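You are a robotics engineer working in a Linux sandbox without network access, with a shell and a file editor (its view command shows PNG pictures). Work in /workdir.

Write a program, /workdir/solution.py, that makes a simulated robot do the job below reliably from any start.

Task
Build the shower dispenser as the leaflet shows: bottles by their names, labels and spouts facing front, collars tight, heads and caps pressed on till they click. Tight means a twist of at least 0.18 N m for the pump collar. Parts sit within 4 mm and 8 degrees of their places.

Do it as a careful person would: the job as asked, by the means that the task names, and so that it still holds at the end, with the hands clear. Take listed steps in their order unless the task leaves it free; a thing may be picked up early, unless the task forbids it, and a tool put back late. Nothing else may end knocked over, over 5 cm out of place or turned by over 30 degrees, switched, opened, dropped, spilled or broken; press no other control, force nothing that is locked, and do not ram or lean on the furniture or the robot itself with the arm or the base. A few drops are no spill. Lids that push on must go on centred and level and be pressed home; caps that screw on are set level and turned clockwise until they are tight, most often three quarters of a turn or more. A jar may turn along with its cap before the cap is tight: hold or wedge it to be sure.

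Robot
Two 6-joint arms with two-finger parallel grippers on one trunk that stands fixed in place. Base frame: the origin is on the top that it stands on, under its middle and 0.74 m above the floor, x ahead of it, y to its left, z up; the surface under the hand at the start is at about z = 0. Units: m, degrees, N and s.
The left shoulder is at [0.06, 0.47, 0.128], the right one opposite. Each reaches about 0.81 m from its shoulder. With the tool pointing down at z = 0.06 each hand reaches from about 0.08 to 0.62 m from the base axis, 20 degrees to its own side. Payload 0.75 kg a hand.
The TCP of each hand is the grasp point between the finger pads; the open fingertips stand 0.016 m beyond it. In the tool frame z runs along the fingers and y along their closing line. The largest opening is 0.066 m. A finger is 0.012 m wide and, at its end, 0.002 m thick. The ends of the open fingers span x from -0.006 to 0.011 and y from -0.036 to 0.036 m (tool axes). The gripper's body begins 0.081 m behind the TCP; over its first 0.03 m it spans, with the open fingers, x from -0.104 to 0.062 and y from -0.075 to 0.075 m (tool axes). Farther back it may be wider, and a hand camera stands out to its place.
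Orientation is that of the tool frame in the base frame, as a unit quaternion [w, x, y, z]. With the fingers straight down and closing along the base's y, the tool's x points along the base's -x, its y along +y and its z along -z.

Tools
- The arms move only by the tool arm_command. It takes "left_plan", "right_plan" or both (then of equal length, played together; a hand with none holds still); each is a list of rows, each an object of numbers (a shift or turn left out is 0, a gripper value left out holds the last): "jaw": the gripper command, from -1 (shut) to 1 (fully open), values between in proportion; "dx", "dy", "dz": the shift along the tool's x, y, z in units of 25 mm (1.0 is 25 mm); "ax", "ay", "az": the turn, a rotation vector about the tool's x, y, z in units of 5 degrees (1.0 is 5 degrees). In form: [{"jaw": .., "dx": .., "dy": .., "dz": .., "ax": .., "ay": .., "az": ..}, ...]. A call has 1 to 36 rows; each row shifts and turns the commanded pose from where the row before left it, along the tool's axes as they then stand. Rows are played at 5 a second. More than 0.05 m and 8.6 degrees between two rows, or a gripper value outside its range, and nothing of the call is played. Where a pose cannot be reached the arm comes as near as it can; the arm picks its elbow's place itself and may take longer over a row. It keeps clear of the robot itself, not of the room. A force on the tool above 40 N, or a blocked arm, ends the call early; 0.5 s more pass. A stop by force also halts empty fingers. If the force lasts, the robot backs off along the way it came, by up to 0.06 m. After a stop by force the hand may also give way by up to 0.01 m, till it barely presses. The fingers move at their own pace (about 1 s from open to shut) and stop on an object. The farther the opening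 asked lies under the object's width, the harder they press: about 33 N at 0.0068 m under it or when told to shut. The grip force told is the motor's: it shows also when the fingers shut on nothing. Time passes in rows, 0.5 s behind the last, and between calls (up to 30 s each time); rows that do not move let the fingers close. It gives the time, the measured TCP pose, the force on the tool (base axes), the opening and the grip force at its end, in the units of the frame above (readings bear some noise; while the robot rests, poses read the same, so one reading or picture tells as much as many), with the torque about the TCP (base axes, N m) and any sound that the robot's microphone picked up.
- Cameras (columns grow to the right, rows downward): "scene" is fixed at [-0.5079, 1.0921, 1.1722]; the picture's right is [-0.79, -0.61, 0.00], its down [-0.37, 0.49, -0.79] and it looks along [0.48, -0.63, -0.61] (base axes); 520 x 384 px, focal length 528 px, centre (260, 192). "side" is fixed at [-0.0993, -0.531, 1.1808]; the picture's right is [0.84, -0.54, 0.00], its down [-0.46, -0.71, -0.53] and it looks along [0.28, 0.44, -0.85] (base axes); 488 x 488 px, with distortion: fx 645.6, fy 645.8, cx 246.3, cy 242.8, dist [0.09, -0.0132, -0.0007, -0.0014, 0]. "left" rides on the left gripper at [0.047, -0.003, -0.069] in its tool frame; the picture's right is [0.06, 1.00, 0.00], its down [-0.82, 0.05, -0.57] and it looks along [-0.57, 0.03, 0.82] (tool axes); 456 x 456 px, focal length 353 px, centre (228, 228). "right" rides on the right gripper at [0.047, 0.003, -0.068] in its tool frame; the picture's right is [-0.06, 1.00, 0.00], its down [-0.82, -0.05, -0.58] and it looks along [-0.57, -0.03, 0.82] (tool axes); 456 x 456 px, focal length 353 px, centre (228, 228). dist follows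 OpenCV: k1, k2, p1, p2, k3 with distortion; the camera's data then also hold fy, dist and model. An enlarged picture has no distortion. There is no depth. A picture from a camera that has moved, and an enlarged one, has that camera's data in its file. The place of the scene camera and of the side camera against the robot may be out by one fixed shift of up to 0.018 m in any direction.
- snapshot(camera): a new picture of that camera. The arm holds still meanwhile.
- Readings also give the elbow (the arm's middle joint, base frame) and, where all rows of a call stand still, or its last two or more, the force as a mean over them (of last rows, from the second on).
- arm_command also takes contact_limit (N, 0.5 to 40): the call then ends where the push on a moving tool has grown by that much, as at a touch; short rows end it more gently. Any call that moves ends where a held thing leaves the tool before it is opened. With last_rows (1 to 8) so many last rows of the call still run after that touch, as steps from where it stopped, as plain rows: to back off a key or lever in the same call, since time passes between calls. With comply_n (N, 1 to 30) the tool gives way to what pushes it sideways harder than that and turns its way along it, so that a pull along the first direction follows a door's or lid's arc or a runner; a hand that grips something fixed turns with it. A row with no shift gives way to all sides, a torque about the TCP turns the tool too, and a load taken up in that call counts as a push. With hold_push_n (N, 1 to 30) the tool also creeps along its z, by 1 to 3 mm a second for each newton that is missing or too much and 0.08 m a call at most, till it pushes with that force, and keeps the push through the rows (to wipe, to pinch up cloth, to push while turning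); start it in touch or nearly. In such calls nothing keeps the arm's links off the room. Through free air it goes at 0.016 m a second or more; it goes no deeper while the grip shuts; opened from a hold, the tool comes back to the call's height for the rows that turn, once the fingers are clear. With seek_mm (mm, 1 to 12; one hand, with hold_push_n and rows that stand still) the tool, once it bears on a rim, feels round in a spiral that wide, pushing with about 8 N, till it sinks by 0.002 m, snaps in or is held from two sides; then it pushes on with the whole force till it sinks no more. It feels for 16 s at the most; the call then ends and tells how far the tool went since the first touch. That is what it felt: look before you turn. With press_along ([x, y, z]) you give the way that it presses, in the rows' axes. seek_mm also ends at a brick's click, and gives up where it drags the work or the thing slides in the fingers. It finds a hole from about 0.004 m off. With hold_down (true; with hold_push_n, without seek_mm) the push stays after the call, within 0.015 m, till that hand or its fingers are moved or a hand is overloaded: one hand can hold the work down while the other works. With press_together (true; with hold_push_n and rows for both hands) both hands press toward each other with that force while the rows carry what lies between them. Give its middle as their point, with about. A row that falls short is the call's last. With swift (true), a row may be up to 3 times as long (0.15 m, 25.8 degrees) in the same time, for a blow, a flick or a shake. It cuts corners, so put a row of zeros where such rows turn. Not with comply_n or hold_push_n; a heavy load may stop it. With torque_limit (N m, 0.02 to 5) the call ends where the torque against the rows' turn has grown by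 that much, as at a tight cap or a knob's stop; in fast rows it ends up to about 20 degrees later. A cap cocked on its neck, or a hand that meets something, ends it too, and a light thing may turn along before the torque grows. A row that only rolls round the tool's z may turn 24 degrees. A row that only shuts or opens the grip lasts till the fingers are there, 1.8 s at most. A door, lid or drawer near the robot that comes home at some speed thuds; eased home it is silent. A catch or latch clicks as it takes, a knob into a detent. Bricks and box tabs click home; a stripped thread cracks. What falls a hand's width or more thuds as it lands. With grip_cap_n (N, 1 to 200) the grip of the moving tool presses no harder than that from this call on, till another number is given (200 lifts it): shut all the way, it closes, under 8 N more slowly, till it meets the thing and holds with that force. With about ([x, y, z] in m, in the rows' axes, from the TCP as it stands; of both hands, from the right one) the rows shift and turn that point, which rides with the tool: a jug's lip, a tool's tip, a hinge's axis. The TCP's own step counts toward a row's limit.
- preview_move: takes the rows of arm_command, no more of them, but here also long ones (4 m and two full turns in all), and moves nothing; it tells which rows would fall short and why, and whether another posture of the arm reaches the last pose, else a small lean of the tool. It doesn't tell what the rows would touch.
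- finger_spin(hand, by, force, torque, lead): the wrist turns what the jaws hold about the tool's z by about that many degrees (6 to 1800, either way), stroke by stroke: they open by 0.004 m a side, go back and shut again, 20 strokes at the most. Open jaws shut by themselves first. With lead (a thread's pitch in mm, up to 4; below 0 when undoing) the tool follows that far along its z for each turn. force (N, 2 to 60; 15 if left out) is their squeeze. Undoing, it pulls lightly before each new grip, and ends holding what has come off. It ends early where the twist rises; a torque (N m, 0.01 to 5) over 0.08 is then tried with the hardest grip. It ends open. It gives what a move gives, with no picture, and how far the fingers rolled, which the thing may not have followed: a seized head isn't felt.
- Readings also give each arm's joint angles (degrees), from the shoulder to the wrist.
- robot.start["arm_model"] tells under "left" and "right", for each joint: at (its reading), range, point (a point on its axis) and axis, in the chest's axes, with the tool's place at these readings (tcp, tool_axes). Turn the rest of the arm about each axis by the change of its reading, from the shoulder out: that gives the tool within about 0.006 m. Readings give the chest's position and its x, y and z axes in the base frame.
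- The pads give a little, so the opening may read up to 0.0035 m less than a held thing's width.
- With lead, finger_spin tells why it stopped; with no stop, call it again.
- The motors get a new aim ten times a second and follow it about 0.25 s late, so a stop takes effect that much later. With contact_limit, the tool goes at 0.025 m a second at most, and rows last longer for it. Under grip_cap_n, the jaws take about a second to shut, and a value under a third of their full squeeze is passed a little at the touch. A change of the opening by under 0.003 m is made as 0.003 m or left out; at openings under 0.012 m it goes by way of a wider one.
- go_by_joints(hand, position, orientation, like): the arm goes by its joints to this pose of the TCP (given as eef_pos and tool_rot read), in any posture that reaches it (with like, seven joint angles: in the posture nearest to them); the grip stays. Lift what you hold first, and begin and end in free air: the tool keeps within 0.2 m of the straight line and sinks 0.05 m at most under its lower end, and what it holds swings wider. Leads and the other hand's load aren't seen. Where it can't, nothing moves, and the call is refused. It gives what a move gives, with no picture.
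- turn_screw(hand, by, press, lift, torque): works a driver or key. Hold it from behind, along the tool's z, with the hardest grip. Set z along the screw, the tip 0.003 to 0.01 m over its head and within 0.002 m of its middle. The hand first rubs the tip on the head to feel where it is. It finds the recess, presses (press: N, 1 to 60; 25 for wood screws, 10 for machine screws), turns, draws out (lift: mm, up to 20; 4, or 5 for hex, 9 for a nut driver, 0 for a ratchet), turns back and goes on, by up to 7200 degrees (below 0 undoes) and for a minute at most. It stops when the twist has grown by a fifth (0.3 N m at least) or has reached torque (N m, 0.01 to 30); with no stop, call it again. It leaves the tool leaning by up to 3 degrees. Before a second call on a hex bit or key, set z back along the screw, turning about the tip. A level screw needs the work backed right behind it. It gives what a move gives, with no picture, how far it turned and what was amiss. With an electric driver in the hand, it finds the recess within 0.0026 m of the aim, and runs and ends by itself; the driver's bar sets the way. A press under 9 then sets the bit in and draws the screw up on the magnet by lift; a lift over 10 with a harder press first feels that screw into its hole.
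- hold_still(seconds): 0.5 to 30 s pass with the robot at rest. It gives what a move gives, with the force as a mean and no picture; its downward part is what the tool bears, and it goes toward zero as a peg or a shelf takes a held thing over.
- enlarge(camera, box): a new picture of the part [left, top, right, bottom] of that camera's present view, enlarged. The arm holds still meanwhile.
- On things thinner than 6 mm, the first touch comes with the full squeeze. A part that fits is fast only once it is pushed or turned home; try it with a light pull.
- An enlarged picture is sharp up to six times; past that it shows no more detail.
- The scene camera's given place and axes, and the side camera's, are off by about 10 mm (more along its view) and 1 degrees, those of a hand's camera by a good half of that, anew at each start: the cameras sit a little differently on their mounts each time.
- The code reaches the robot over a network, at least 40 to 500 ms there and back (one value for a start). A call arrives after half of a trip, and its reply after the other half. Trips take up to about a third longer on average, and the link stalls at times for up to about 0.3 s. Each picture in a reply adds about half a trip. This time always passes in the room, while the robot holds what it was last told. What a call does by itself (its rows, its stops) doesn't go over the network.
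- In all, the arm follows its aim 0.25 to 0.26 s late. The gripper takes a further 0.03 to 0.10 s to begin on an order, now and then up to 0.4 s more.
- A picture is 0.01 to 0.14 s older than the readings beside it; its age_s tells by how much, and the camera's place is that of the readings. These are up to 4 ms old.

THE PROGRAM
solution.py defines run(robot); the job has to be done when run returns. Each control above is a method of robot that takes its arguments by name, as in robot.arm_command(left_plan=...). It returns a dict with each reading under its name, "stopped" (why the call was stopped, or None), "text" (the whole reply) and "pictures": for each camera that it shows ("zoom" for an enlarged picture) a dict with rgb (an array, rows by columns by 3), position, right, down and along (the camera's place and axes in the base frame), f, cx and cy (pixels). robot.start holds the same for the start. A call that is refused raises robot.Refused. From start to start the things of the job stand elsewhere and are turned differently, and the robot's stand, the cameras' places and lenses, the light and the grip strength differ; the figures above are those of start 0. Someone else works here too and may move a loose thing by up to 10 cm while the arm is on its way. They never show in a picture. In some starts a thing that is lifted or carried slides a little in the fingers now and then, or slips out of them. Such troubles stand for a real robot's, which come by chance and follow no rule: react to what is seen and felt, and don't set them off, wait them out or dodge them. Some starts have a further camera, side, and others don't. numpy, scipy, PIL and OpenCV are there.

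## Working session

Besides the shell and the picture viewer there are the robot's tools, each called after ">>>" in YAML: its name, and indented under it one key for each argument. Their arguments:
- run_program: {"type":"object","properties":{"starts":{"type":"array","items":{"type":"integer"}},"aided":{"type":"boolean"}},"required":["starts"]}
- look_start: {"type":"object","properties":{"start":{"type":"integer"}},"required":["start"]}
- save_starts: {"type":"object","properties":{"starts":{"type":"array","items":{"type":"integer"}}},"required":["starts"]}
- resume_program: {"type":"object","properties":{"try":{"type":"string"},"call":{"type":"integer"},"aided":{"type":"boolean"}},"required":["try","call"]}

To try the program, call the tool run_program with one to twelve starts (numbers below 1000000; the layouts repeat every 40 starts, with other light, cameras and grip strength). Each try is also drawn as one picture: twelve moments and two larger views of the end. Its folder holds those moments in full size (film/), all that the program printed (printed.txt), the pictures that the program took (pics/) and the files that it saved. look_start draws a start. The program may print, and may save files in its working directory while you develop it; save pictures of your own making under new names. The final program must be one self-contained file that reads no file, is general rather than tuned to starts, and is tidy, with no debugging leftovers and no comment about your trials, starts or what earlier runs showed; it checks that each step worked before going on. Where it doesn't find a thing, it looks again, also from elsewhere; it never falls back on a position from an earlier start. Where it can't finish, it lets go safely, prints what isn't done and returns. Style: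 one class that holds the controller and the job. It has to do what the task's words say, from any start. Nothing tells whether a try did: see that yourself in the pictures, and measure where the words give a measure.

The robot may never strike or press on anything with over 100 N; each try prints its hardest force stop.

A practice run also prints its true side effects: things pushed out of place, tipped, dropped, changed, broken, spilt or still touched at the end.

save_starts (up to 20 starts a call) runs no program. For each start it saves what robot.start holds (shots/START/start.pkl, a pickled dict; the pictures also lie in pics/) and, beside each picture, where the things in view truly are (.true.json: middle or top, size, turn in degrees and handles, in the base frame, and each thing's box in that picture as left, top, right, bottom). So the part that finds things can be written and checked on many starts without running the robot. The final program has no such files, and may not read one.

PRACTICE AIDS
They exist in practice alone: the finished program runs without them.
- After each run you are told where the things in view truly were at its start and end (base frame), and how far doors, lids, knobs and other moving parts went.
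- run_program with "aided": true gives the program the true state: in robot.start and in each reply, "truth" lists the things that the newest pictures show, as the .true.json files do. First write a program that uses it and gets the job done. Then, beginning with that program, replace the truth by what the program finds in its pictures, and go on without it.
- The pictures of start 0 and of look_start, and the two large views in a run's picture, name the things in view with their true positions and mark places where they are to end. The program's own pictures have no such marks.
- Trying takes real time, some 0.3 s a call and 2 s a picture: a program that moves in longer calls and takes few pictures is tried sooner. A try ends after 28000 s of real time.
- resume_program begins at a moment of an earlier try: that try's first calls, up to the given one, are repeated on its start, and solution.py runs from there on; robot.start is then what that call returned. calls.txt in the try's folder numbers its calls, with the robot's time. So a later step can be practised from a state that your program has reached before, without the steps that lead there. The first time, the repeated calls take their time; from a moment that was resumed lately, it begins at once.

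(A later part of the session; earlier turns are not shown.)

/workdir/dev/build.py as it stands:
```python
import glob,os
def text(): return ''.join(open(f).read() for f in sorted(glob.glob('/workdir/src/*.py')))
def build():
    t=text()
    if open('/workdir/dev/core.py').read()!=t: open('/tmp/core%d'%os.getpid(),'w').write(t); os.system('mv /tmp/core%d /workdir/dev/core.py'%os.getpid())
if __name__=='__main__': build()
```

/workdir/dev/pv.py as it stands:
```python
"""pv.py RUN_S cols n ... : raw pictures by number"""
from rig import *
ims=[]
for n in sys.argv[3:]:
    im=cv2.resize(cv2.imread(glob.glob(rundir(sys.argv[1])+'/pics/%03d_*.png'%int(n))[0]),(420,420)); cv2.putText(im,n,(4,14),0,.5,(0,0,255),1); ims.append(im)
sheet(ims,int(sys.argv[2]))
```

View /workdir/runs/061_start166/film.png

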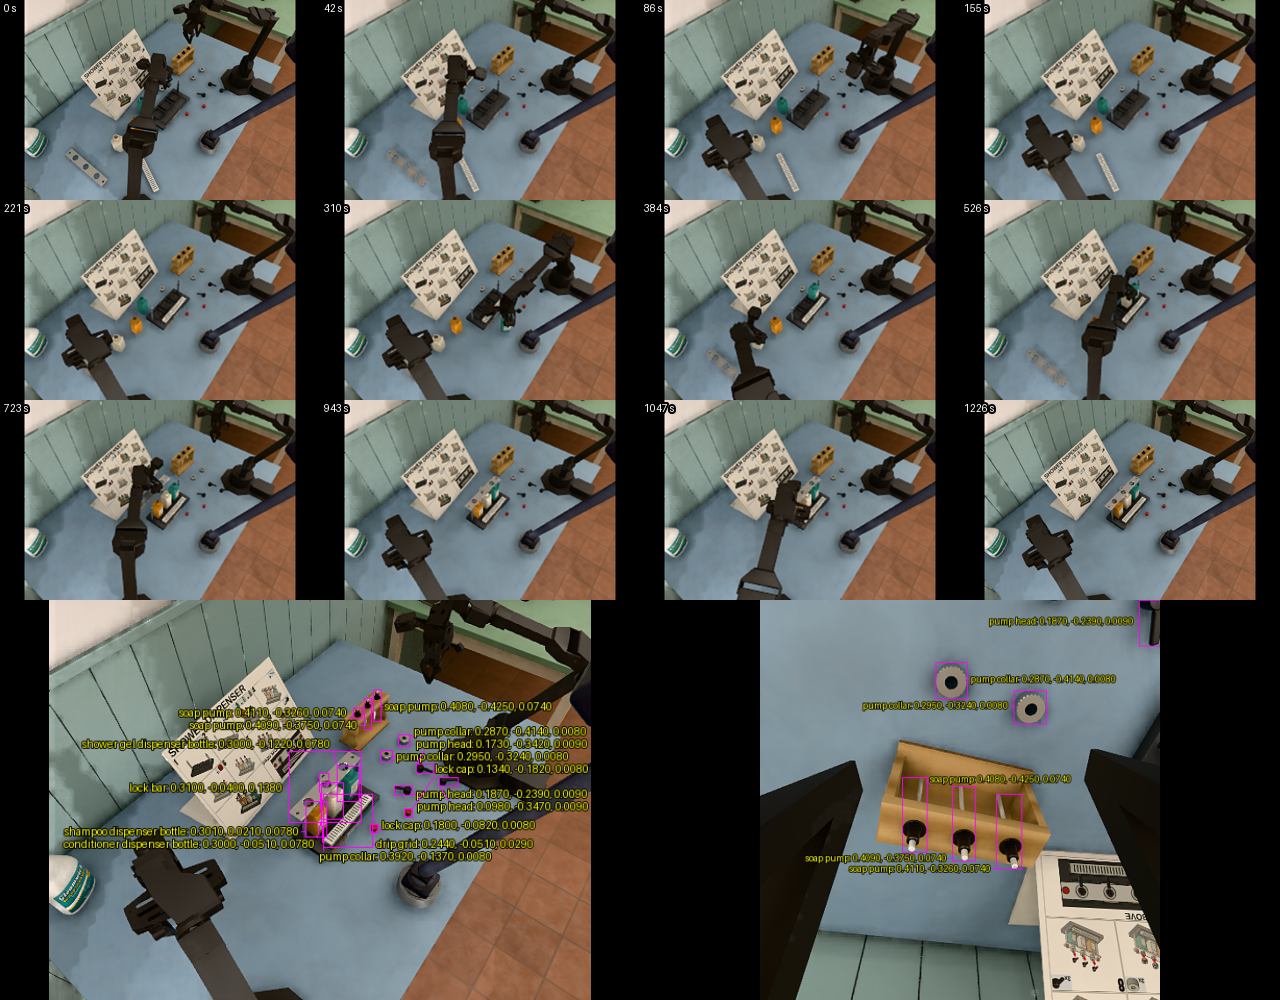

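```bash
cd /workdir && sed -n 280,425p solution.py
```

```text
    return result


# The base's frame lies on the table under the middle pocket, x to the back, y to the left.
DECK, KERB, RIM, SHOULDER, PIN = 0.021, 0.027, 0.034, 0.11, 0.1286
PITCH, POST, TROUGH = 0.072, 0.113, -0.056
BASE = shape(
    [rectangle(-0.0777, 0.0376, -0.1247, 0.1247, DECK, 20, 40),
     *[line((0.0376, y, 0.003), (-0.0777, y, 0.003), 10) for y in (-0.1247, 0.1247)],
     rectangle(-0.074, -0.038, -0.1, 0.1, KERB, 4, 16, 1),
     *[rectangle(-0.028, 0.028, y - 0.028, y + 0.028, RIM, 8, 8, 1) for y in (-PITCH, 0, PITCH)],
     *[ring(0, y, z, r, 10) for y in (-POST, POST) for z, r in ((SHOULDER, 0.0058), (PIN, 0.0034))]],
    [box(-0.0777, 0.0376, -0.1247, 0.1247, 0.003, DECK), box(-0.074, -0.038, -0.1, 0.1, DECK, KERB),
     *[box(-0.028, 0.028, y - 0.028, y + 0.028, DECK, RIM) for y in (-PITCH, 0, PITCH)]],
    [*[rod((0, y, DECK), (0, y, SHOULDER), 0.0058, 16) for y in (-POST, POST)],
     *[rod((0, y, SHOULDER), (0, y, PIN), 0.0034, 6) for y in (-POST, POST)]])

# Corners of a finger (tool x, outward from its pad, tool z): at its tip and at its root.
FINGER_TIP = np.array([[-0.0011, -0.0001, 0.0163], [0.0085, -0.0001, 0.0163],
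                       [0.0085, 0.002, 0.0163], [-0.0011, 0.002, 0.0163]])
FINGER_ROOT = np.array([[-0.0183, 0.0047, -0.03], [0.0177, 0.0047, -0.03],
                        [0.0177, 0.0225, -0.03], [-0.0183, 0.0225, -0.03]])


def finger_corners(opening, side):
    return [(corners + [0, opening / 2, 0]) * [1, side, 1] for corners in (FINGER_TIP, FINGER_ROOT)]


def finger_shape(opening):
    edges = []
    for side in (1, -1):
        tip, root = finger_corners(opening, side)
        for a, b, count in ((root[2], tip[2], 30), (tip[1], tip[0], 10), (tip[0], root[0], 30)):
            edges.append(line(a, b, count, -side))
    return shape(edges)


# Parts stand upright in their frames, turned as they are to end: labels and spouts toward -x.


def rounded_square(half, corner, z):
    flat = half - corner
    quarter = np.vstack([line((half, -flat, z), (half, flat, z), 7), ring(flat, flat, z, corner, 16)[1:4]])
    return np.vstack([np.c_[apply(side, quarter[:, :3]), apply(side, quarter[:, 3:6]), quarter[:, 6]]
                      for side in SIDES])


SIDES = [turn(2, yaw) for yaw in (0, 90, 180, 270)]
BOTTLE = shape(
    [rounded_square(0.0229, 0.009, 0.0007), rounded_square(0.02, 0.008, 0.088),
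     ring(0, 0, 0.112, 0.0097, 24), ring(0, 0, 0.112, 0.011, 16)],
    [box(-x, x, -y, y, 0.003, top) for half, top in ((0.023, 0.0823), (0.0195, 0.0879))
     for x, y in ((half, 0.014), (0.014, half))],
    [rod((0, 0, 0.088), (0, 0, 0.112), 0.0109), rod((0, 0, 0.098), (0, 0, 0.108), 0.012, 6),
     *[rod(*apply(side, [(0.014, 0.014, 0.003), (0.014, 0.014, 0.0823)]), 0.009, 14) for side in SIDES],
     *[rod(*apply(side, [(0.021, -0.013, 0.082), (0.021, 0.013, 0.082)]), 0.002, 10) for side in SIDES]])
GRID = shape([rectangle(-0.013, 0.013, -0.095, 0.095, z, 10, 30, 1) for z in (0.0005, 0.0135)]
             + [rectangle(-0.009, 0.009, y - 0.001, y + 0.001, 0.014, 1, 1, -1)
                for y in np.arange(-0.084, 0.085, 0.008)],
             [box(-0.013, 0.013, -0.095, 0.095, 0.0005, 0.0135)])
BAR = shape([rectangle(-0.02, 0.02, -0.124, 0.124, 0.008, 8, 50)]
            + [ring(0, y, 0.008, 0.0135, 24) for y in (-PITCH, 0, PITCH)]
            + [ring(0, y, 0.008, 0.0042, 10) for y in (-POST, POST)],
            [box(-0.02, 0.02, -0.124, 0.124, 0, 0.008)])
CAP = shape([ring(0, 0, 0, 0.00886, 20), ring(0, 0, 0.014, 0.00886, 20), ring(0, 0, 0.016, 0.0069, 16)],
            rods=[rod((0, 0, 0), (0, 0, 0.014), 0.00886, 4), rod((0, 0, 0.014), (0, 0, 0.016), 0.0069)])
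FLANGE = 0.097
PUMP = shape([ring(0, 0, 0.099, 0.0115, 36, -1), ring(0, 0, 0.116, 0.0056, 10),
              ring(0, 0, 0.117, 0.003, 8), ring(0, 0, 0.126, 0.003, 10)],
             rods=[rod((0, 0, 0), (0, 0, 0.069), 0.0025, 12), rod((0, 0, 0.069), (0, 0, FLANGE), 0.0069, 10),
                   rod((0, 0, FLANGE), (0, 0, 0.099), 0.0115), rod((0, 0, 0.099), (0, 0, 0.116), 0.0056, 6, -1),
                   rod((0, 0, 0.117), (0, 0, 0.126), 0.003, 5)])
COLLAR = shape([ring(0, 0, 0.016, 0.015, 24), ring(0, 0, 0.016, 0.0067, 24)],
               rods=[rod((0, 0, 0), (0, 0, 0.016), 0.016)])
COLLAR_TOP = shape(rods=[rod((0, 0, 0.013), (0, 0, 0.016), 0.016)])
SPOUT = box(-0.0394, -0.01, -0.0033, 0.0033, 0.0119, 0.0165)
HEAD = shape([ring(0, 0, 0, 0.0103, 20, -1), ring(0, 0, 0.018, 0.009, 20),
              *[line((-0.0395, -0.0025, z), (-0.0395, 0.0025, z), 3) for z in (0.0118, 0.0166)]], [SPOUT],
             [rod((0, 0, 0), (0, 0, 0.015), 0.0103, 4, -1), rod((0, 0, 0.015), (0, 0, 0.018), 0.0089),
              *[rod((-0.0385, y, z), (-0.011, y, z), 0.0014, 10)
                for y in (-0.0024, 0.0024) for z in (0.0128, 0.0156)]])
RACK_TOP = 0.108
RACK = shape([rectangle(-0.04, 0.04, -0.085, 0.085, z, 8, 16) for z in (0, 0.006)]
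             + [rectangle(-0.025, 0.025, -0.085, 0.085, RACK_TOP, 8, 24)]
             + [line((x, y, 0.006), (x, y, RACK_TOP), 10) for x in (-0.025, 0.025) for y in (-0.085, 0.085)],
             [box(-0.04, 0.04, -0.085, 0.085, 0, 0.006), box(-0.025, 0.025, -0.085, 0.085, 0.006, RACK_TOP)])
LEAFLET = shape([line((0, -0.21, 0), (0, 0.21, 0), 40),
                 *[line((0, y, 0), (0, y, 0.297), 30) for y in (-0.21, 0.21)]],
                [box(0, 0.16, -0.21, 0.21, 0, 0.3)])
LEAFLET_FRONT = shape(boxes=[box(0, 0.02, -0.21, 0.21, 0, 0.3)])
MAST = shape(rods=[rod((0, 0, 0), (0, 0, 0.052), 0.048), rod((0, 0, 0.052), (0, 0, 0.125), 0.04),
                   rod((-0.012, 0, 0.125), (-0.16, 0, 0.57), 0.02)])
ARM_FOOT = shape(boxes=[box(-0.2, 0, -0.1, 0.1, 0, 0.07)], rods=[rod((0, 0, 0), (0, 0, 0.02), 0.105),
                                                                rod((0, 0, 0), (0, 0, 0.15), 0.075)])


def kind(name, form, colour, period, seats=(), **handling):
    """A kind of thing, with the turn that leaves it the same and its seats on the base.

    stances: the ways it is looked for on the table; coloured: the piece of it that has its colour.
    width: how wide it is where it is gripped; tip: how high the fingertips then stand on it;
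    headings: the ways it can be gripped; makeshifts: changes to those grips that will do to move it
    to a handier place. Heights over its seat: lift, to which it is carried; entry, at which it may
    first touch; rest, at which it waits to be pressed or screwed home. play: by about how many
    degrees it may be seen to have turned there.
    """
    usual = dict(headings=range(0, 360, min(period, 180)), yaws=(0, period), lift=0.045, rest=0.0,
                 stances=[ORIGIN], coloured=form, makeshifts=[], clicks=False, play=5 * (period > 90))
    return Record(name=name, form=form, colour=colour, period=period, seats=seats, **{**usual, **handling})


def make_part(kind, pose, rack=None, hole=None):
    """A thing on the table. It is lost while its place is unknown, vouched for once a search has
    found it where it was thought to be, and done once it is fixed in its seat; till then it
    may stand proud of that."""
    return Record(kind=kind, pose=pose, lost=pose is None, vouched=False, seat=None, proud=kind.rest,
                  done=False, rack=rack, home=rack, hole=hole, in_hand=None, tried=[])


FLOOR, NECK = 0.022, 0.134
POCKETS = (PITCH, 0, -PITCH)
DRIP_GRID = kind("drip grid", GRID, "pale", 180, [at(TROUGH, 0, FLOOR)], width=0.026, tip=0.0075, entry=0.006,
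                 makeshifts=[at(0, y, 0.009) @ turn(1, cant) @ at(z=-0.009)
                             for y in (0, -0.06, 0.06) for cant in (-13, 13)])
SHAMPOO, CONDITIONER, SHOWER_GEL = BOTTLES = [
    kind(name + " bottle", BOTTLE, colour, 360, [at(0, y, FLOOR)], yaws=(0, 90),
         width=0.046, tip=0.06, lift=0.125, entry=0.013, makeshifts=[turn(2, 90)])
    for name, colour, y in zip(("shampoo", "conditioner", "shower gel"), ("amber", "pale", "teal"), POCKETS)]
LOCK_BAR = kind("lock bar", BAR, "pale", 180, [at(z=0.111)], width=0.04, tip=0.0015, entry=0.023,
                makeshifts=[at(y=y) for y in (-0.09, -0.045, 0.045, 0.09)])
LOCK_CAP = kind("lock cap", CAP, "red", 15, [at(0, y, 0.119) for y in (POST, -POST)],
                width=0.018, tip=0.003, entry=0.01, rest=0.001, clicks=True)
SOAP_PUMP = kind("pump", PUMP, None, 15, [at(0, y, NECK - FLANGE) for y in POCKETS],
                 width=0.012, tip=0.1015, lift=0.112, entry=FLANGE, stances=[])
PUMP_COLLAR = kind("pump collar", COLLAR, "chrome", 15, [at(0, y, 0.123) for y in POCKETS],
                   coloured=COLLAR_TOP, width=0.032, tip=0.003, lift=0.06, entry=0.034, rest=0.009)
PUMP_HEAD = kind("pump head", HEAD, "black", 360, [at(0, y, 0.153) for y in POCKETS],
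                 headings=[heading for heading in range(0, 360, 15) if abs(heading % 180 - 90) <= 30],
                 width=0.021, tip=0.002, entry=0.01, rest=0.005, clicks=True, play=25)
PUMP_RACK = kind("pump rack", RACK, "amber", 180)
RACK_HOLES = [at(0, y, RACK_TOP - FLANGE) for y in (-0.05, 0, 0.05)]
LEAFLET_STAND = kind("leaflet", LEAFLET, "pale", 360, yaws=(-45, 45), stances=[turn(1, 28)],
                     coloured=LEAFLET_FRONT)
STEPS = [DRIP_GRID, *BOTTLES[::-1], LOCK_BAR, LOCK_CAP, SOAP_PUMP, PUMP_COLLAR, PUMP_HEAD]
```

```bash
cd /workdir && sed -n 426,920p solution.py
```

```text
# ------------------------------------------------------------------ vision


def camera_frame(picture):
    u, _, v = np.linalg.svd(np.c_[picture["right"], picture["down"], picture["along"]])
    return frame(u @ v, picture["position"])


def make_view(arm, picture, opening):
    """A hand camera's picture, with the motor angles and finger opening that go with it."""
    smooth = cv2.GaussianBlur(np.asarray(picture["rgb"], np.float32), (0, 0), 0.7)
    q = backward(at(*-arm.shoulder) @ camera_frame(picture) @ inverse(arm.mount))
    return place_view(Record(arm=arm, q=q, opening=opening, rgb=smooth, tone=np.log(smooth + 40),
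                             f=picture["f"], centre=np.array([picture["cx"], picture["cy"]]) - 0.5,
                             colours=None))


def place_view(view):
    """Bring the view's pose, and the part of it that the fingers leave free, up to date."""
    mount = camera_mount(view.arm)
    view.pose = tool_pose(view.arm, view.q) @ mount
    view.free = np.ones(view.rgb.shape[:2], np.uint8)
    for side in (1, -1):
        tip, root = finger_corners(view.opening, side)
        corners = pixels(view, apply(inverse(mount), np.vstack([tip, tip + 1.3 * (root - tip)])))
        cv2.fillConvexPoly(view.free, cv2.convexHull(corners.round().astype(np.int32)), 0)
    view.free = cv2.erode(view.free, np.ones((9, 9), np.uint8), borderValue=0)
    return view


def pixels(view, points):
    """Picture coordinates of points given in the camera's frame."""
    return points[..., :2] / np.maximum(points[..., 2:], 1e-3) * view.f + view.centre


def plane(xs, ys, z):
    return np.float32(np.dstack([*np.meshgrid(xs, ys, indexing="ij"), np.full((len(xs), len(ys)), z)]))


def sample(image, where, method=cv2.INTER_LINEAR):
    where = where.astype(np.float32)
    return cv2.remap(image, where[..., 0], where[..., 1], method)


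def visible_edges(view, form, pose, others=()):
    """Edge points of a shape that the view shows, with their pixels, normals and signs."""
    relative = inverse(view.pose) @ pose
    eye = inverse(relative)[:3, 3]
    edges = outline(form, eye)
    points = edges[:, :3]
    where = pixels(view, apply(relative, points))
    tangent = pixels(view, apply(relative, points + 1e-4 * edges[:, 3:6])) - where
    normal = tangent[:, ::-1] * [1, -1] / (norm(tangent, axis=1, keepdims=True) + 1e-12)
    keep = (sample(view.free, where[None], cv2.INTER_NEAREST)[0] > 0)
    keep &= ~hidden(form, eye, points, -0.0001)
    for other, place in others:
        into = inverse(place) @ pose
        keep &= ~hidden(other, apply(into, eye), apply(into, points), 0.0005)
    return Record(index=np.flatnonzero(keep), points=points[keep], where=where[keep],
                  normal=normal[keep], sign=edges[keep, 6])


def nearest_edges(view, edges, reach):
    """For each edge point, how far along its normal the picture has an edge, and how clear a one."""
    steps = np.arange(-reach - 1, reach + 1.01, 0.5)
    across = edges.where[:, None] + edges.normal[:, None] * steps[:, None]
    along = edges.normal[:, None, ::-1] * [1, -1]
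    profile = sum(sample(view.tone, across + k * along, cv2.INTER_CUBIC) for k in (-1.5, 0, 1.5)) / 3
    change = profile[:, 2:] - profile[:, :-2]
    inside = ((across > 3) & (across < np.array(view.free.shape[::-1]) - 4)).all(2)[:, 1:-1]
    strength = norm(change, axis=2) * (change.sum(2) * edges.sign[:, None] >= 0) * inside
    before, here, after = strength[:, :-2], strength[:, 1:-1], strength[:, 2:]
    score = (here >= before) * (here > after) * here * np.exp(-0.5 * (steps[2:-2] / reach) ** 2)
    best = np.arange(len(score)), score.argmax(1)
    shift = 0.25 * (before - after)[best] / np.minimum((before - 2 * here + after)[best], -1e-6)
    found = score[best] > 0
    return (steps[2:-2][best[1]] + shift) * found, np.minimum(here[best] / 0.08, 1) * found


def fit(views, form, pose, spread, reaches=(6, 4, 3, 2, 2), others=(), prior=None, pivot=ORIGIN):
    """Move a shape until its edges lie on those in the views.

    spread is how far it may leave its prior pose along (m) and about (degrees) the axes of pivot,
    a frame fixed to it. The result's quality is the share of its visible edge points that were found.
    """
    prior = pose if prior is None else prior
    lever = np.array([untwist(inverse(pivot) @ twist(1e-6 * step) @ pivot) for step in np.eye(6)]) / 1e-6
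    stiffness = lever / (np.r_[spread[:3], np.radians(spread[3:])] + 1e-6) ** 2 @ lever.T
    result = Record(pose=pose, quality=0.0, count=0, information=np.zeros((6, 6)))
    for reach in reaches:
        rows = [np.zeros((0, 8))]
        for view in views:
            edges = visible_edges(view, form, pose, others)
            if len(edges.points):
                relative = inverse(view.pose) @ pose
                seen = apply(relative, edges.points)
                depth = -(edges.normal * seen[:, :2]).sum(1) / seen[:, 2]
                shift = np.c_[edges.normal, depth] * view.f / seen[:, 2:] @ relative[:3, :3]
                rows.append(np.column_stack([shift, np.cross(edges.points, shift),
                                             *nearest_edges(view, edges, reach)]))
        rows = np.vstack(rows)
        if len(rows) < 8:
            return result
        slope, gap, clear = rows[:, :6], rows[:, 6], rows[:, 7]
        away, step = untwist(inverse(prior) @ pose), np.zeros(6)
        for scale in (1, 0.6, 0.4, 0.3, 0.3):
            weighted = slope.T * clear / (1 + ((gap - slope @ step) / (scale * reach)) ** 2) ** 2
            step = solve(weighted @ slope + stiffness, weighted @ gap - stiffness @ away)
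        pose = pose @ twist(step)
        result = Record(pose=pose, quality=np.mean(clear * (abs(gap - slope @ step) < 0.4 * reach)),
                        count=len(rows), information=weighted @ slope)
    return result


def edge_maps(view):
    """How much of an edge the picture has at each pixel, for twelve directions."""
    gx = cv2.Sobel(view.tone, cv2.CV_32F, 1, 0, scale=1 / 8)
    gy = cv2.Sobel(view.tone, cv2.CV_32F, 0, 1, scale=1 / 8)
    xx, xy, yy = (gx * gx).sum(2), (gx * gy).sum(2), (gy * gy).sum(2)
    direction = 0.5 * np.arctan2(2 * xy, xx - yy)
    strength = (xx + yy) / (xx + yy + 0.06**2) * view.free
    return [cv2.GaussianBlur(strength * (np.cos(direction - k * np.pi / 12) ** 12 - 0.25), (0, 0), 1.5)
            for k in range(12)]


def peaks(score, window):
    """Rows and columns of a map's local maxima, the highest first."""
    places = np.argwhere(score >= cv2.dilate(score, np.ones((window, window), np.uint8)))
    return places[np.argsort(-score[tuple(places.T)])]


def slide(view, form, poses, axes, reach, others=()):
    """Shift each pose along two axes to where its edges match the view; the best come first."""
    maps, scored = np.array(edge_maps(view)), []
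    for pose in poses:
        edges = visible_edges(view, form, pose, others)
        if len(edges.points) >= 8:
            layers = (np.arctan2(*edges.normal.T[::-1]) * 12 / np.pi).round().astype(int) % 12
            seen = apply(inverse(view.pose) @ pose, edges.points).astype(np.float32)
            count = int(np.clip(1.4 * reach * view.f / np.median(seen[:, 2]), 3, 45))
            shifts = np.dstack(np.meshgrid(*[np.linspace(-reach, reach, count)] * 2)) @ axes
            where = pixels(view, seen + np.float32(shifts @ view.pose[:3, :3])[:, :, None])
            where = where.round().astype(int).clip(0, np.array(view.free.shape[::-1]) - 1)
            score = maps[layers, where[..., 1], where[..., 0]].sum(2)
            scored += [(score[i, j], at(*shifts[i, j]) @ pose) for i, j in peaks(score, 5)[:4]]
    return [pose for _, pose in sorted(scored, key=lambda item: -item[0])]


def best_fit(view, form, starts, prior, spread, others=(), pivot=ORIGIN):
    depth = norm(apply(prior, form.bounds.mean(0)) - view.pose[:3, 3])
    fine = max(2, round(0.0008 * view.f / depth))
    fits = [fit([view], form, start, spread, (2 * fine, 2 * fine, fine + 1, fine, fine), others, prior, pivot)
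            for start in [prior] + starts[:4]]
    return max(fits, key=lambda found: (found.quality + 0.03 * (found is fits[0])) * found.count**0.5)


def refit(view, form, pose, spread, others=()):
    """Fit a shape that stands near a pose, from the best starts that spread allows."""
    step = math.degrees(0.003 / abs(form.bounds[:, :2]).max())
    turns, rises = int(2 * spread[5] / step), int(2.1 * spread[2] / 0.003)
    poses = [pose @ at(z=0.003 * i, yaw=step * k)
             for i in range(-rises, rises + 1) for k in range(-turns, turns + 1)]
    return best_fit(view, form, slide(view, form, poses, np.eye(3)[:2], 3 * spread[0], others),
                    pose, spread, others)


def usual_colour(views):
    """The colour that most of the table has in some views."""
    table, colours = plane(np.arange(0, 0.55, 0.006), np.arange(-0.5, 0.6, 0.006), 0), []
    for view in views:
        where = pixels(view, apply(inverse(view.pose), table))
        colours.append(sample(view.rgb, where)[sample(view.free, where, cv2.INTER_NEAREST) > 0])
    return np.median(np.vstack(colours), 0)


def table_colour(view):
    """The colour of the bare table in a view; it tells the view's light."""
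    colours = view.rgb[::4, ::4][view.free[::4, ::4] > 0] + 1
    red, green, blue = np.log(colours / view.arm.table).T
    alike = colours[(red - blue < 0.12) & (red - green > -0.25) & (green - blue < 0.08) & (green > -1)]
    return np.median(alike, 0) if len(alike) > 600 else view.arm.table


def tints(view):
    """The red, green and blue of each pixel against those of the table, as logarithms."""
    return np.moveaxis(np.log((view.rgb + 5) / (table_colour(view) + 5)), 2, 0)


def sighting(q, view, found, slack=0.0003):
    """A fitted pose in the camera's frame, with its weight."""
    spread = 4 * inv(found.information + np.diag([1e2] * 3 + [1.0] * 3))
    spread += np.diag(np.repeat([slack, 4 * slack], 3) ** 2)
    return q, inverse(view.pose) @ found.pose, np.linalg.cholesky(inv(spread)).T


def sight_fingers(arm, views):
    """Find the camera's place on the hand from the fingers, which stay sharp in the mean picture."""
    mean = np.mean([view.rgb for view in views], 0)
    view = Record(tone=np.log(mean + 200) * 3, free=np.pad(np.ones_like(views[0].free)[8:, 8:], 4),
                  f=views[0].f, centre=views[0].centre, pose=arm.mount)
    form = finger_shape(views[0].opening)
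    found = max((fit([view], form, at(*arm.mount[:3, 2] * farther), (0.01,) * 3 + (0.3,) * 3,
                     (50, 30, 15, 8, 4, 3), prior=np.eye(4))
                 for farther in np.arange(-0.03, 0.031, 0.01)), key=lambda f: f.quality * f.count)
    return sighting(None, view, found, 0.0005)


def sight_base(view, starts):
    """Fit the base freely in one view, and tell whether it is plainly seen."""
    found = max((fit([view], BASE, start, (0.03,) * 3 + (6,) * 3, (6, 6, 4, 4, 3, 2, 2)) for start in starts),
                key=lambda found: found.quality)
    found.plain = found.quality > 0.55 and found.count > 130
    return found


def spot_base(view):
    """Sight the base anywhere in a view, beginning at the likeliest dark or grey patch of its size."""
    xs, ys = np.arange(0.1, 0.45, 0.004), np.arange(-0.35, 0.35, 0.004)
    where = pixels(view, apply(inverse(view.pose), plane(xs, ys, DECK)))
    red, green, blue = tints(view)
    grey, fits = (red - blue > 0.17) & (red - blue < 0.8) & (green < -0.3), []
    for mask in (grey | (green < -0.55), grey, green < -0.4):
        above = sample((np.float32(mask) - 0.5) * view.free, where)
        i, j = peaks(cv2.blur(above, (62, 29)) - 0.78 * cv2.blur(above, (72, 39)), 3)[0]
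        guess = at(xs[i] + 0.02, ys[j])
        toward = (guess - view.pose)[:3, 3] / norm((guess - view.pose)[:3, 3])
        poses = [at(*toward * nearer) @ guess @ turn(2, yaw)
                 for yaw in range(-6, 7, 2) for nearer in np.arange(-0.03, 0.031, 0.01)]
        fits.append(sight_base(view, slide(view, BASE, poses, view.pose[:3, :2].T, 0.024)[:6] or [guess]))
        if fits[-1].plain and fits[-1].quality > 0.7:
            break
    return max(fits, key=lambda found: found.plain + found.quality)


# --------------------------------------------------------------- searching

TABLE = np.array([[-0.15, -0.58], [0.66, 0.7]])
CELL = 0.0025
CERTAIN = 0.72


def filled(mask, growth=1):
    """A mask without holes; a patch is made convex if it grows less than so many times by that."""
    mask = cv2.morphologyEx(mask.astype(np.uint8), cv2.MORPH_OPEN, np.ones((2, 2), np.uint8))
    for patch in cv2.findContours(mask, cv2.RETR_EXTERNAL, cv2.CHAIN_APPROX_SIMPLE)[0]:
        hull = cv2.convexHull(patch)
        cv2.fillPoly(mask, [hull if cv2.contourArea(hull) < growth * cv2.contourArea(patch) else patch], 1)
    return mask


def colour_mask(view, colour):
    if view.colours is None:
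        red, green, blue = tints(view)
        grey = (red - blue > 0.18) & (red - blue < 0.8)
        glaring = (view.rgb.min(2) > 235) & (red > 0.15)
        view.colours = {
            "pale": filled(grey & (green > -0.35) | glaring),
            "chrome": filled((red - blue > 0.18) & (red - green < 0.45) & (green > -0.7) | glaring),
            "amber": filled((green - blue > 0.45) & (red - green > 0.25) & (red > -0.7), 2),
            "teal": filled(red - green < -0.4, 2),
            "red": (red - green > 0.55) & (green - blue < 0.8 * (red - green)),
            "black": ((green < -0.6) & (abs(red - green) < 0.6) & (green - blue < 0.45)
                      | grey & (green < -0.35) | (np.maximum(red, green) < -1.3))}
    return np.float32(view.colours[colour] * view.free)


def evidence(views, colour, points):
    """For each point of a map, the share of the views in which it has a colour."""
    coloured, seen = 0, 0.1
    for view in views:
        local = apply(np.float32(inverse(view.pose)), points)
        where, weight = pixels(view, local), 0.1 / (local**2).sum(-1)
        coloured += weight * sample(colour_mask(view, colour), where)
        seen += weight * sample(np.float32(view.free), where)
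    return coloured / seen


def stencil(form, points):
    """Weights for points that set what lies inside a shape against what lies around it."""
    gap = distance(form, points)
    inside, around = gap < 0.0005, (gap > 0.002) & (gap < 0.012)
    return inside / max(inside.sum(), 1) - around / around.sum()


def spot(views, kind, stance, region):
    """Poses in a region at which a thing would match the colours seen, the likeliest first."""
    xs, ys = (np.arange(low, high, CELL) for low, high in region.T)
    corners = apply(stance, list(itertools.product(*kind.form.bounds.T)))
    top, radius = corners[:, 2].max(), norm(corners[:, :2], axis=1).max() + 0.012
    span = CELL * np.arange(-int(radius / CELL), int(radius / CELL) + 1)
    turns = [turn(2, yaw) @ stance for yaw in np.arange(*kind.yaws, math.degrees(0.008 / radius))]
    levels = [0.8 * top] if top < 0.03 else [0.005, 0.7 * top] if top < 0.2 else [0.002]
    scores = np.zeros((len(turns), len(xs), len(ys)), np.float32)
    for z in levels:
        above = evidence(views, kind.colour, plane(xs, ys, z))
        for score, pose in zip(scores, turns):
            points = apply(inverse(pose), plane(span, span, z)).reshape(-1, 3)
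            pattern = (stencil(kind.form, points) + stencil(kind.coloured, points)) / 2
            score += cv2.filter2D(above, -1, pattern.reshape(len(span), -1) / len(levels),
                                  borderType=cv2.BORDER_CONSTANT)
    best = scores.max(0)
    return [at(xs[i], ys[j]) @ turns[scores[:, i, j].argmax()]
            for i, j in peaks(best, 11)[:40] if best[i, j] > 0.15]


def filling(form, step=0.004):
    """Points spread through a shape's solids."""
    step = max(step, np.prod(np.ptp(form.bounds, axis=0)) ** (1 / 3) / 10)
    points = np.array(list(itertools.product(*[np.arange(low + step / 2, high, step)
                                               for low, high in form.bounds.T])))
    return points[distance(form, points) < 0]


def best_views(views, form, pose, others, count):
    """The views that show most of a shape, and largest."""
    def worth(view):
        shown = len(visible_edges(view, form, pose, others).points)
        return shown**2 / norm(view.pose[:3, 3] - pose[:3, 3])
    return sorted(views, key=worth, reverse=True)[:count]


def contrast(view, kind, pose, others):
    """By how much a thing's colour is commoner within its silhouette than around it."""
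    corners = apply(inverse(view.pose) @ pose, list(itertools.product(*kind.form.bounds.T)))
    depth, where = corners[:, 2].mean(), pixels(view, corners)
    rim = 0.008 * view.f / max(depth, 0.02)
    window = np.clip([where.min(0) - rim, where.max(0) + rim], 0, view.free.shape[::-1])
    where = np.dstack(np.meshgrid(*np.linspace(*window, 50).T))
    rays = np.c_[((where - view.centre) / view.f).reshape(-1, 2), np.ones(2500)]

    def hits(form, place, length, margin):
        into = inverse(place) @ view.pose
        return hidden(form, into[:3, 3], apply(into, rays * length), margin)

    free = sample(view.free, where, cv2.INTER_NEAREST).ravel() > 0
    whole = hits(kind.coloured, pose, 2, -0.0005)
    inside, around = whole & free, hits(kind.form, pose, 2, 0.007) & ~hits(kind.form, pose, 2, 0.002) & free
    for form, place in others:
        inside &= ~hits(form, place, 0.9 * depth, 0)
        around &= ~hits(form, place, 2, 0.002)
    coloured = sample(colour_mask(view, kind.colour), where).ravel()
    return (coloured @ inside / max(inside.sum(), 0.3 * whole.sum(), 1)
            - (coloured @ around + 2) / (around.sum() + 8))


def overhang(view, kind, pose, others):
    """How far a long, flat part lies along its length from where a pose has it: its colour tells,
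    unless its edges speak against that."""
    (_, low, _), (half, high, top) = kind.form.bounds
    if high - low < 0.1 or top > 0.03:
        return 0.0
    shifts, ys = np.arange(-0.11, 0.11, 0.002), np.arange(low - 0.11, high + 0.11, 0.002)
    eye, points = view.pose[:3, 3], apply(pose, plane([-0.8 * half, 0.8 * half], ys, top).reshape(-1, 3))
    where = pixels(view, apply(inverse(view.pose), points))[None]
    votes = ((2 * sample(colour_mask(view, kind.colour), where) - 1) * sample(view.free, where))[0]
    for form, place in others:
        votes *= ~hidden(form, apply(inverse(place), eye), apply(inverse(place), 2 * points - eye), 0.003)
    votes = votes.reshape(2, -1).mean(0)
    shift = max(shifts, key=lambda shift: votes[(ys > low + shift) & (ys < high + shift)].sum() - 50 * abs(shift))
    if abs(shift) > 0.005:
        here, there = (refit(view, kind.form, pose @ at(y=y), (0.001, 0.0015, 0.0012, 0.3, 0.3, 0.5), others)
                       for y in (0, shift))
        if there.quality < here.quality - 0.06:
            return 0.0
    return shift


def examine(view, kind, pose, others, slack=0.003):
    """Fit a thing that lies near a pose, and tell from edges and colour how sure it is."""
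    swing = min(slack / abs(kind.form.bounds[:, :2]).max(), 0.15) * (kind.period > 90)
    spread = (slack, slack, 0.0012, 0.3, 0.3, math.degrees(swing))
    found = refit(view, kind.form, pose, spread, others)
    if abs(shift := overhang(view, kind, found.pose, others)) > 0.005:
        found = refit(view, kind.form, found.pose @ at(y=shift), (0.001, 0.001, *spread[2:]), others)
    found.cover = contrast(view, kind, found.pose, others) if kind.colour else found.quality + 0.25
    found.sure = max(found.cover, 0) * min(found.quality + 0.4, 1)
    return found


def departure(kind, pose, other):
    """How far a part has shifted, at the height where it is gripped, and tilted between two poses."""
    gripped = (0, 0, kind.tip)
    return norm(apply(pose, gripped) - apply(other, gripped)), tilt(inverse(pose) @ other)


def in_fingers(view, kind, tool, in_hand, others=()):
    """Fit a held part, which may have slid down between the pads or swung about them; a head may
    also have rolled. Of poses that fit about equally well, the one that has moved least is taken."""
    def swung(angles, drops=(0,)):
        return [at(z=-drop) @ tool @ at(*PADS) @ turn(1, angle) @ at(*-PADS) @ in_hand
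                for angle in angles for drop in drops]

    def fitted(start, swing):
        spread = (0.001, 0.0007, 0.001, 0.3, swing, 1)
        return best_fit(view, kind.form, [], start, spread, others, inverse(start) @ tool @ at(*PADS))

    def slid(poses):
        return slide(view, kind.form, poses, tool[:3, [0, 2]].T, 0.009, others)[:6]

    def merit(found):
        shift, swing = departure(kind, tool @ in_hand, found.pose)
        if kind is SOAP_PUMP and swing < 13:  # it hangs plumb, and so small a swing hardly shows
            return found.quality - min(40 * shift, 0.15) - 0.1 * max(swing - 0.5, 0)
        return found.quality - (found is not unmoved) * min(0.12 + 5 * shift + 0.003 * swing, 0.2)

    best = unmoved = fitted(tool @ in_hand, 0.7)
    drops = np.arange(0, min(kind.form.bounds[1, 2] - kind.tip, 0.03), 0.012)
    if kind is SOAP_PUMP:
        best = max((fitted(start, 0.1) for start in [tool @ in_hand] + slid(swung([0], drops))), key=merit)
    rolled = [tool @ in_hand @ turn(2, yaw) for yaw in range(-30, 31, 3) if kind is PUMP_HEAD]
    for poses in (rolled + swung(range(-24, 25, 4), drops), swung(range(-96, 97, 6), drops)):
        best = max([best] + [fitted(start, 3) for start in slid(poses) + swung((-12, -5, 5, 12))], key=merit)
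        if best.quality > 0.55:
            break
    return best


def plainly_at(found, pose):
    return found.quality > 0.58 and apart(found.pose, pose) < 0.003


def perched(views, kind, pose, others):
    """Fit a small part that is on its seat, or has stuck there at any height and tilt."""
    def fitted(start):
        return fit(views, kind.form, start, (0.004,) * 3 + (8,) * 3, (10, 7, 5, 4, 3, 3), others)

    upright = max((fitted(pose @ turn(2, yaw)) for yaw in range(-kind.play, kind.play + 1, 5)),
                  key=lambda found: found.quality)
    middle = at(z=kind.form.bounds[1, 2] / 2)
    poses = [at(z=rise) @ pose @ middle @ turn(2, toward) @ turn(1, lean) @ turn(2, -toward) @ inverse(middle)
             for rise in np.arange(-0.008, kind.entry - kind.rest, 0.006)
             for lean in range(12, 61, 12) for toward in range(0, 360, 30)]
    askew = [fitted(start) for view in views if upright.quality < 0.75
             for start in slide(view, kind.form, poses, np.eye(3)[:2], 0.012, others)[:10]]
    return max([upright] + askew, key=lambda found: found.quality + 0.05 * (found is upright))


def room_around(form, pose, others):
    points = apply(pose, filling(form))
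    return clearances(others, [np.c_[points, np.zeros(len(points))]])[0]


def surest(views, kind, pose, others):
    """The best match near a pose. It is only as sure as a second view that shows the place makes it."""
    matches = []
    for view in best_views(views, kind.form, pose, others, 4):
        if len(matches) < 2 or matches[0].sure > 0.35 and matches[1].sure < CERTAIN:
            matches.append(examine(view, kind, pose, others))
            matches.sort(key=lambda match: -match.sure)
    best, *rest = matches
    best.sure = next((match.sure for match in rest if match.count > 0.5 * best.count), 0.85 * best.sure)
    return best


def find(views, kind, others, count=1, region=TABLE, least=0.55):
    """The poses of up to so many things of a kind, where no other known thing stands."""
    found = []
    for stance in kind.stances:
        places = (pose for pose in spot(views, kind, stance, region)
                  if room_around(kind.form, pose, others) > -0.002)
        for pose in itertools.islice(places, count + 11):
            if sum(match.sure > CERTAIN for match in found) < count:
                found.append(surest(views, kind, pose, others))
    poses = []
    for match in sorted(found, key=lambda match: -match.sure):
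        if match.sure > least and room_around(kind.form, match.pose, [(kind.form, p) for p in poses]) > 0:
            poses.append(match.pose)
    return poses[:count]


def lettering(view, pose, others):
    """How strongly a bottle's front shows the three lines of a label, and how well the view sees it."""
    heights = np.linspace(0.024, 0.067, 30)
    patch = apply(pose, plane(heights, np.linspace(-0.008, 0.008, 9), -0.0232)[..., ::-1])
    eye, where = view.pose[:3, 3], pixels(view, apply(inverse(view.pose), patch))
    sight = eye - patch.mean((0, 1))
    facing = -pose[:3, 0] @ sight / norm(sight)
    if facing < 0.17 or not sample(view.free, where, cv2.INTER_NEAREST).all() or any(
            hidden(form, apply(inverse(place), eye), apply(inverse(place), patch.reshape(-1, 3)), 0.004).any()
            for form, place in others):
        return 0.0, 0.0
    profile = np.log(sample(view.rgb, where).mean((1, 2)) + 5)
    profile -= np.polyval(np.polyfit(heights, profile, 3), heights)
    return 2 * abs(np.mean(profile * np.exp(2j * np.pi * heights / 0.0148))), facing / norm(sight) ** 2


def label_marks(views, pose, others):
    """For each side of a bottle, 1 or more if it bears the label, near -1 if blank and 0 if unseen."""
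    marks = []
    for side in SIDES:
        strength, worth = np.transpose([lettering(view, pose @ side, others) for view in views])
        weights = worth.clip(0, 6) ** 2 * ((worth > 2) | (worth > 1.2) & (strength > 0.024))
        marks.append(np.average(strength, weights=weights) / 0.016 - 1 if weights.any() else 0)
    return np.array(marks)
```

```bash
cd /workdir/dev && python3 pv.py 061_166 4 482 487 491 494 504 519 533 543 546 548 558 572 2>&1 | tail -3; sed -n 432,512p ../runs/061_start166/calls.txt | awk '{printf "%s %s %s; ", $1,$2,$4}'; echo; cat rig.py | head -120
```

```text
432 698.5 snapshot; 433 701.3 arm_command; 434 701.4 snapshot; 435 702.8 arm_command; 436 704.5 arm_command; 437 706.3 arm_command; 438 707.5 arm_command; 439 707.6 snapshot; 440 709.8 arm_command; 441 712.2 arm_command; 442 712.5 preview_move; 443 719.3 arm_command; 444 719.4 snapshot; 445 719.9 preview_move; 446 723.1 arm_command; 447 723.2 snapshot; 448 727.0 arm_command; 449 729.0 arm_command; 450 729.1 snapshot; 451 729.6 preview_move; 452 731.4 arm_command; 453 733.2 arm_command; 454 735.0 arm_command; 455 736.7 arm_command; 456 738.5 arm_command; 457 740.3 arm_command; 458 742.1 arm_command; 459 744.1 arm_command; 460 744.2 snapshot; 461 744.7 preview_move; 462 746.5 arm_command; 463 748.3 arm_command; 464 750.0 arm_command; 465 751.8 arm_command; 466 753.6 arm_command; 467 755.4 arm_command; 468 757.2 arm_command; 469 759.0 arm_command; 470 760.8 arm_command; 471 762.5 arm_command; 472 764.3 arm_command; 473 766.3 arm_command; 474 766.4 snapshot; 475 766.8 preview_move; 476 768.6 arm_command; 477 770.4 arm_command; 478 772.2 arm_command; 479 774.0 arm_command; 480 775.8 arm_command; 481 777.6 arm_command; 482 779.4 arm_command; 483 781.2 arm_command; 484 782.9 arm_command;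 485 784.7 arm_command; 486 785.2 preview_move; 487 786.8 arm_command; 488 786.9 snapshot; 489 787.3 preview_move; 490 789.7 arm_command; 491 790.7 arm_command; 492 792.5 arm_command; 493 792.7 preview_move; 494 796.9 arm_command; 495 797.7 go_by_joints; 496 797.9 preview_move; 497 801.9 arm_command; 498 802.0 snapshot; 499 805.4 arm_command; 500 805.5 snapshot; 501 808.9 arm_command; 502 809.0 snapshot; 503 837.6 preview_move; 504 842.2 arm_command; 505 843.0 go_by_joints; 506 843.1 preview_move; 507 843.2 preview_move; 508 844.4 arm_command; 509 844.6 preview_move; 510 848.8 arm_command; 511 848.9 snapshot; 512 850.4 preview_move; 
"""development harness: call counting, checkpoints, logging (log.txt), marked shots"""
import pickle, sys, os, glob, time, traceback
import build; build.build()
from core import *
import core
np.set_printoptions(precision=4,suppress=True,linewidth=220)
KIND={k.name:k for k in STEPS+[PUMP_RACK,LEAFLET_STAND]}
TRUE={'drip grid':DRIP_GRID,'lock bar':LOCK_BAR,'shampoo dispenser bottle':SHAMPOO,'conditioner dispenser bottle':CONDITIONER,'shower gel dispenser bottle':SHOWER_GEL,'lock cap':LOCK_CAP,'soap pump':SOAP_PUMP,'pump collar':PUMP_COLLAR,'pump head':PUMP_HEAD}
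START=int((os.getcwd().split('start')+['0'])[1].split('_')[0].split('/')[0] or 0)
LOG=[]; OUT=[sys.stdout]; JOB=[None]
def say(*a): print('#%d'%(JOB[0].robot.n if JOB[0] else 0),*a,file=OUT[0],flush=True)
def err(a,b): return np.r_[(a[:3,3]-b[:3,3])*1e3,untwist(a@inverse(b))[3:]*57.3].round(1)
def pos(P): return '(%.3f %.3f %.3f y%.0f t%.0f)'%(*P[:3,3],bearing(P[:,0]),tilt(P))
def mark(v,form,pose):
    if hasattr(v,'slim'): v.slim.setdefault('marks',[]).append((form,inverse(v.pose)@pose))
def spy(name,iv,iform,ipose):
    f=getattr(core,name)
    def g(*a,**k):
        r=f(*a,**k); who=sys._getframe(1).f_code.co_name
        if JOB[0] and hasattr(Builder,who):
            v=a[iv][0] if isinstance(a[iv],list) else a[iv]; form=getattr(a[iform],'form',a[iform]); mark(v,form,r.pose)
            say('  ',who,name,err(r.pose,a[ipose]),'q%.2f n%d'%(r.quality,r.count),'c%.2f'%r.cover if hasattr(r,'cover') else '')
        return r
    setattr(core,name,g)
_oh=core.overhang
def oh(*a):
    r=_oh(*a)
    if JOB[0] and abs(r)>.003: say('   OVERHANG %.3f'%r)
    return r
core.overhang=oh
_co=core.contrast
def co(*a):
    r=_co(*a)
    if JOB[0] and sys._getframe(1).f_code.co_name=='revisit': say('   contrast %.2f'%r)
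    return r
core.contrast=co
spy('fit',0,1,2); spy('refit',0,1,2); spy('examine',0,1,2); spy('perched',0,1,2)
_if=core.in_fingers
def inf(v,k,T,H,*a):
    r=_if(v,k,T,H,*a)
    if a and JOB[0]: mark(v,k.form,r.pose); e=err(r.pose@at(z=k.tip),T@H@at(z=k.tip)); say('   seated',k.name.split()[-1],e,'q%.2f n%d'%(r.quality,r.count),'YIELD'*int(norm(e[:3])>5 or norm(e[3:5])>10))
    return r
core.in_fingers=inf
class Proxy:
    def __init__(s,robot,n=0): s.r=robot; s.n=n; s.start=robot.start; s.Refused=robot.Refused; s.truth=robot.start.get('truth')
    def __getattr__(s,k):
        f=getattr(s.r,k)
        def g(**kw):
            r=f(**kw); s.n+=1
            if r.get('truth'): s.truth=r['truth']
            if r.get('pictures'): s.pic=list(r['pictures'].values())[0]
            if r.get('heard'): say('  HEARD',r['heard'],k)
            if r.get('stopped') and 'torque_limit' not in kw: say('  STOP',r['stopped'][:110])
            if k=='arm_command' and 'short' in r['text']: say('  SHORT',[l for l in r['text'].split('\n') if 'short' in l][0][:200])
            return r
        return g
def slim(v):
    if not hasattr(v,'slim'): v.slim=dict(arm=v.arm.name,pic={**v.pic,'rgb':cv2.imencode('.jpg',np.ascontiguousarray(v.pic['rgb'][...,::-1]),[1,97,cv2.IMWRITE_JPEG_SAMPLING_FACTOR,cv2.IMWRITE_JPEG_SAMPLING_FACTOR_444])[1]},opening=v.opening,truth=v.truth,n=v.n)
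    return v.slim
def fat(job,d):
    pic=dict(d['pic'])
    if pic['rgb'].ndim<3: pic['rgb']=cv2.imdecode(pic['rgb'],1)[...,::-1]
    v=make_view([a for a in job.arms if a.name==d['arm']][0],pic,d['opening']); v.pic=pic; v.truth=d['truth']; v.n=d['n']; v.slim=d; return v
class Rig(Builder):
    def __init__(s,robot):
        super().__init__(Proxy(robot)); s.shots=[]; s.views=[]; JOB[0]=s
    def note(s,r):
        super().note(r); LOG.append(dict(call=s.robot.n,t=r['time'],**{a.name:dict(q=a.q,c=a.command,b=a.bias,T=s.tool(a)[:3,3],w=a.opening,F=r[a.name+'_ft_force']+r[a.name+'_ft_torque']) for a in s.arms}))
    def look(s,arm):
        v=super().look(arm); v.pic=s.robot.pic; v.truth=s.robot.truth; v.n=s.robot.n; s.shots.append(slim(v)); return v
    def prepare(s):
        if s.parts: return
        V=s.views=super().prepare(); say('base',pos(s.base),*[calibrate(a,s.base).round(1) for a in s.arms]); s.save('cal',True); s.views=[]; return V
    def take_stock(s,V):
        if s.parts: return
        super().take_stock(V); say('stock',*[p.kind.name[-6:]+('LOST' if p.lost else pos(p.pose)) for p in s.parts])
    def set_aside(s,part):
        if not s.seated(): super().set_aside(part)
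    def check_labels(s):
        if len(s.seated())<5: super().check_labels()
    def install(s,kind,seat):
        say('INSTALL',kind.name,'%.2f'%seat[1,3],'t%.0f'%s.reading['time']); s.save('%d'%s.robot.n); super().install(kind,seat)
    def find_base(s,arm):
        say(' SEARCH base'); super().find_base(arm); say(' found',pos(s.base))
    def search(s,part):
        say(' SEARCH',part.kind.name); s.save('%d'%s.robot.n); super().search(part); say(' found',pos(part.pose))
    def plan(s,part,goal):
        r=super().plan(part,goal); h=r[0]; say(' plan',h.arm.name,h.heading,h.lean,'%.2f'%h.cost,h.q.round().astype(int),'' if r[2] is goal else 'RELAY '+pos(r[2])); return r
    def check_grip(s,arm,v):
        p=arm.held; o=p.in_hand; super().check_grip(arm,v); T=s.tool(arm); mark(v,p.kind.form,T@p.in_hand); c=at(z=p.kind.tip+.005); e=err(p.in_hand@c,o@c)
        say('   grip',e,'q%.2f'%best_fit(v,p.kind.form,[],T@p.in_hand,(1e-4,)*3+(.1,)*3).quality,'w%.4f'%arm.opening,'SLID'*int(abs(e).max()>3))
    def lower(s,arm,goal,top,bottom):
        e=err(s.tool(arm),goal); h=super().lower(arm,goal,top,bottom); say('   lower',e[:3],'->',err(s.tool(arm),goal),'BLOCKED'*int(h>bottom+.003)); return h
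    def push(s,arm,home,*a):
        n=s.robot.n; super().push(arm,home,*a); say('   push',s.robot.n-n,err(s.tool(arm),home),s.reading[arm.name+'_ft_force'])
    def settle(s,arm,*a):
        r=super().settle(arm,*a)
        if not r: say('   settle BLOCKED',err(s.tool(arm),a[0]))
        return r
    def preview(s,arm,P):
        t=super().preview(arm,P)
        if 'short' in t and len(P)!=8: say('   WAY REFUSED',len(P),t[:150])
        return t
    def study(s,part):
        r=super().study(part); say('   STUDY',r); return r
    def wiggle(s,arm,goal,b):
        n=s.robot.n; h=super().wiggle(arm,goal,b)
        if s.robot.n>n: say('   WIGGLE',s.robot.n-n,err(s.tool(arm),goal))
        return h
    def landing(s,*a):
        r=super().landing(*a); say('   LANDING',pos(r)); return r
    def attempt(s,step,*a):
        def f(*a):
            try: return step(*a)
            except (RuntimeError,s.robot.Refused) as e: say(' TROUBLE',e); raise
        return super().attempt(f,*a)
    def spin(s,arm,*a):
        t=super().spin(arm,*a); s.tw.append('%.0f:%.2f'%(arm.q[5],t)+'S'*bool(s.reading['stopped'])); return t
    def stroke(s,arm):
        s.tw=['w%.4f'%arm.opening]; r=super().stroke(arm); say('   stroke',*s.tw,'w%.4f'%arm.opening,r); return r
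```

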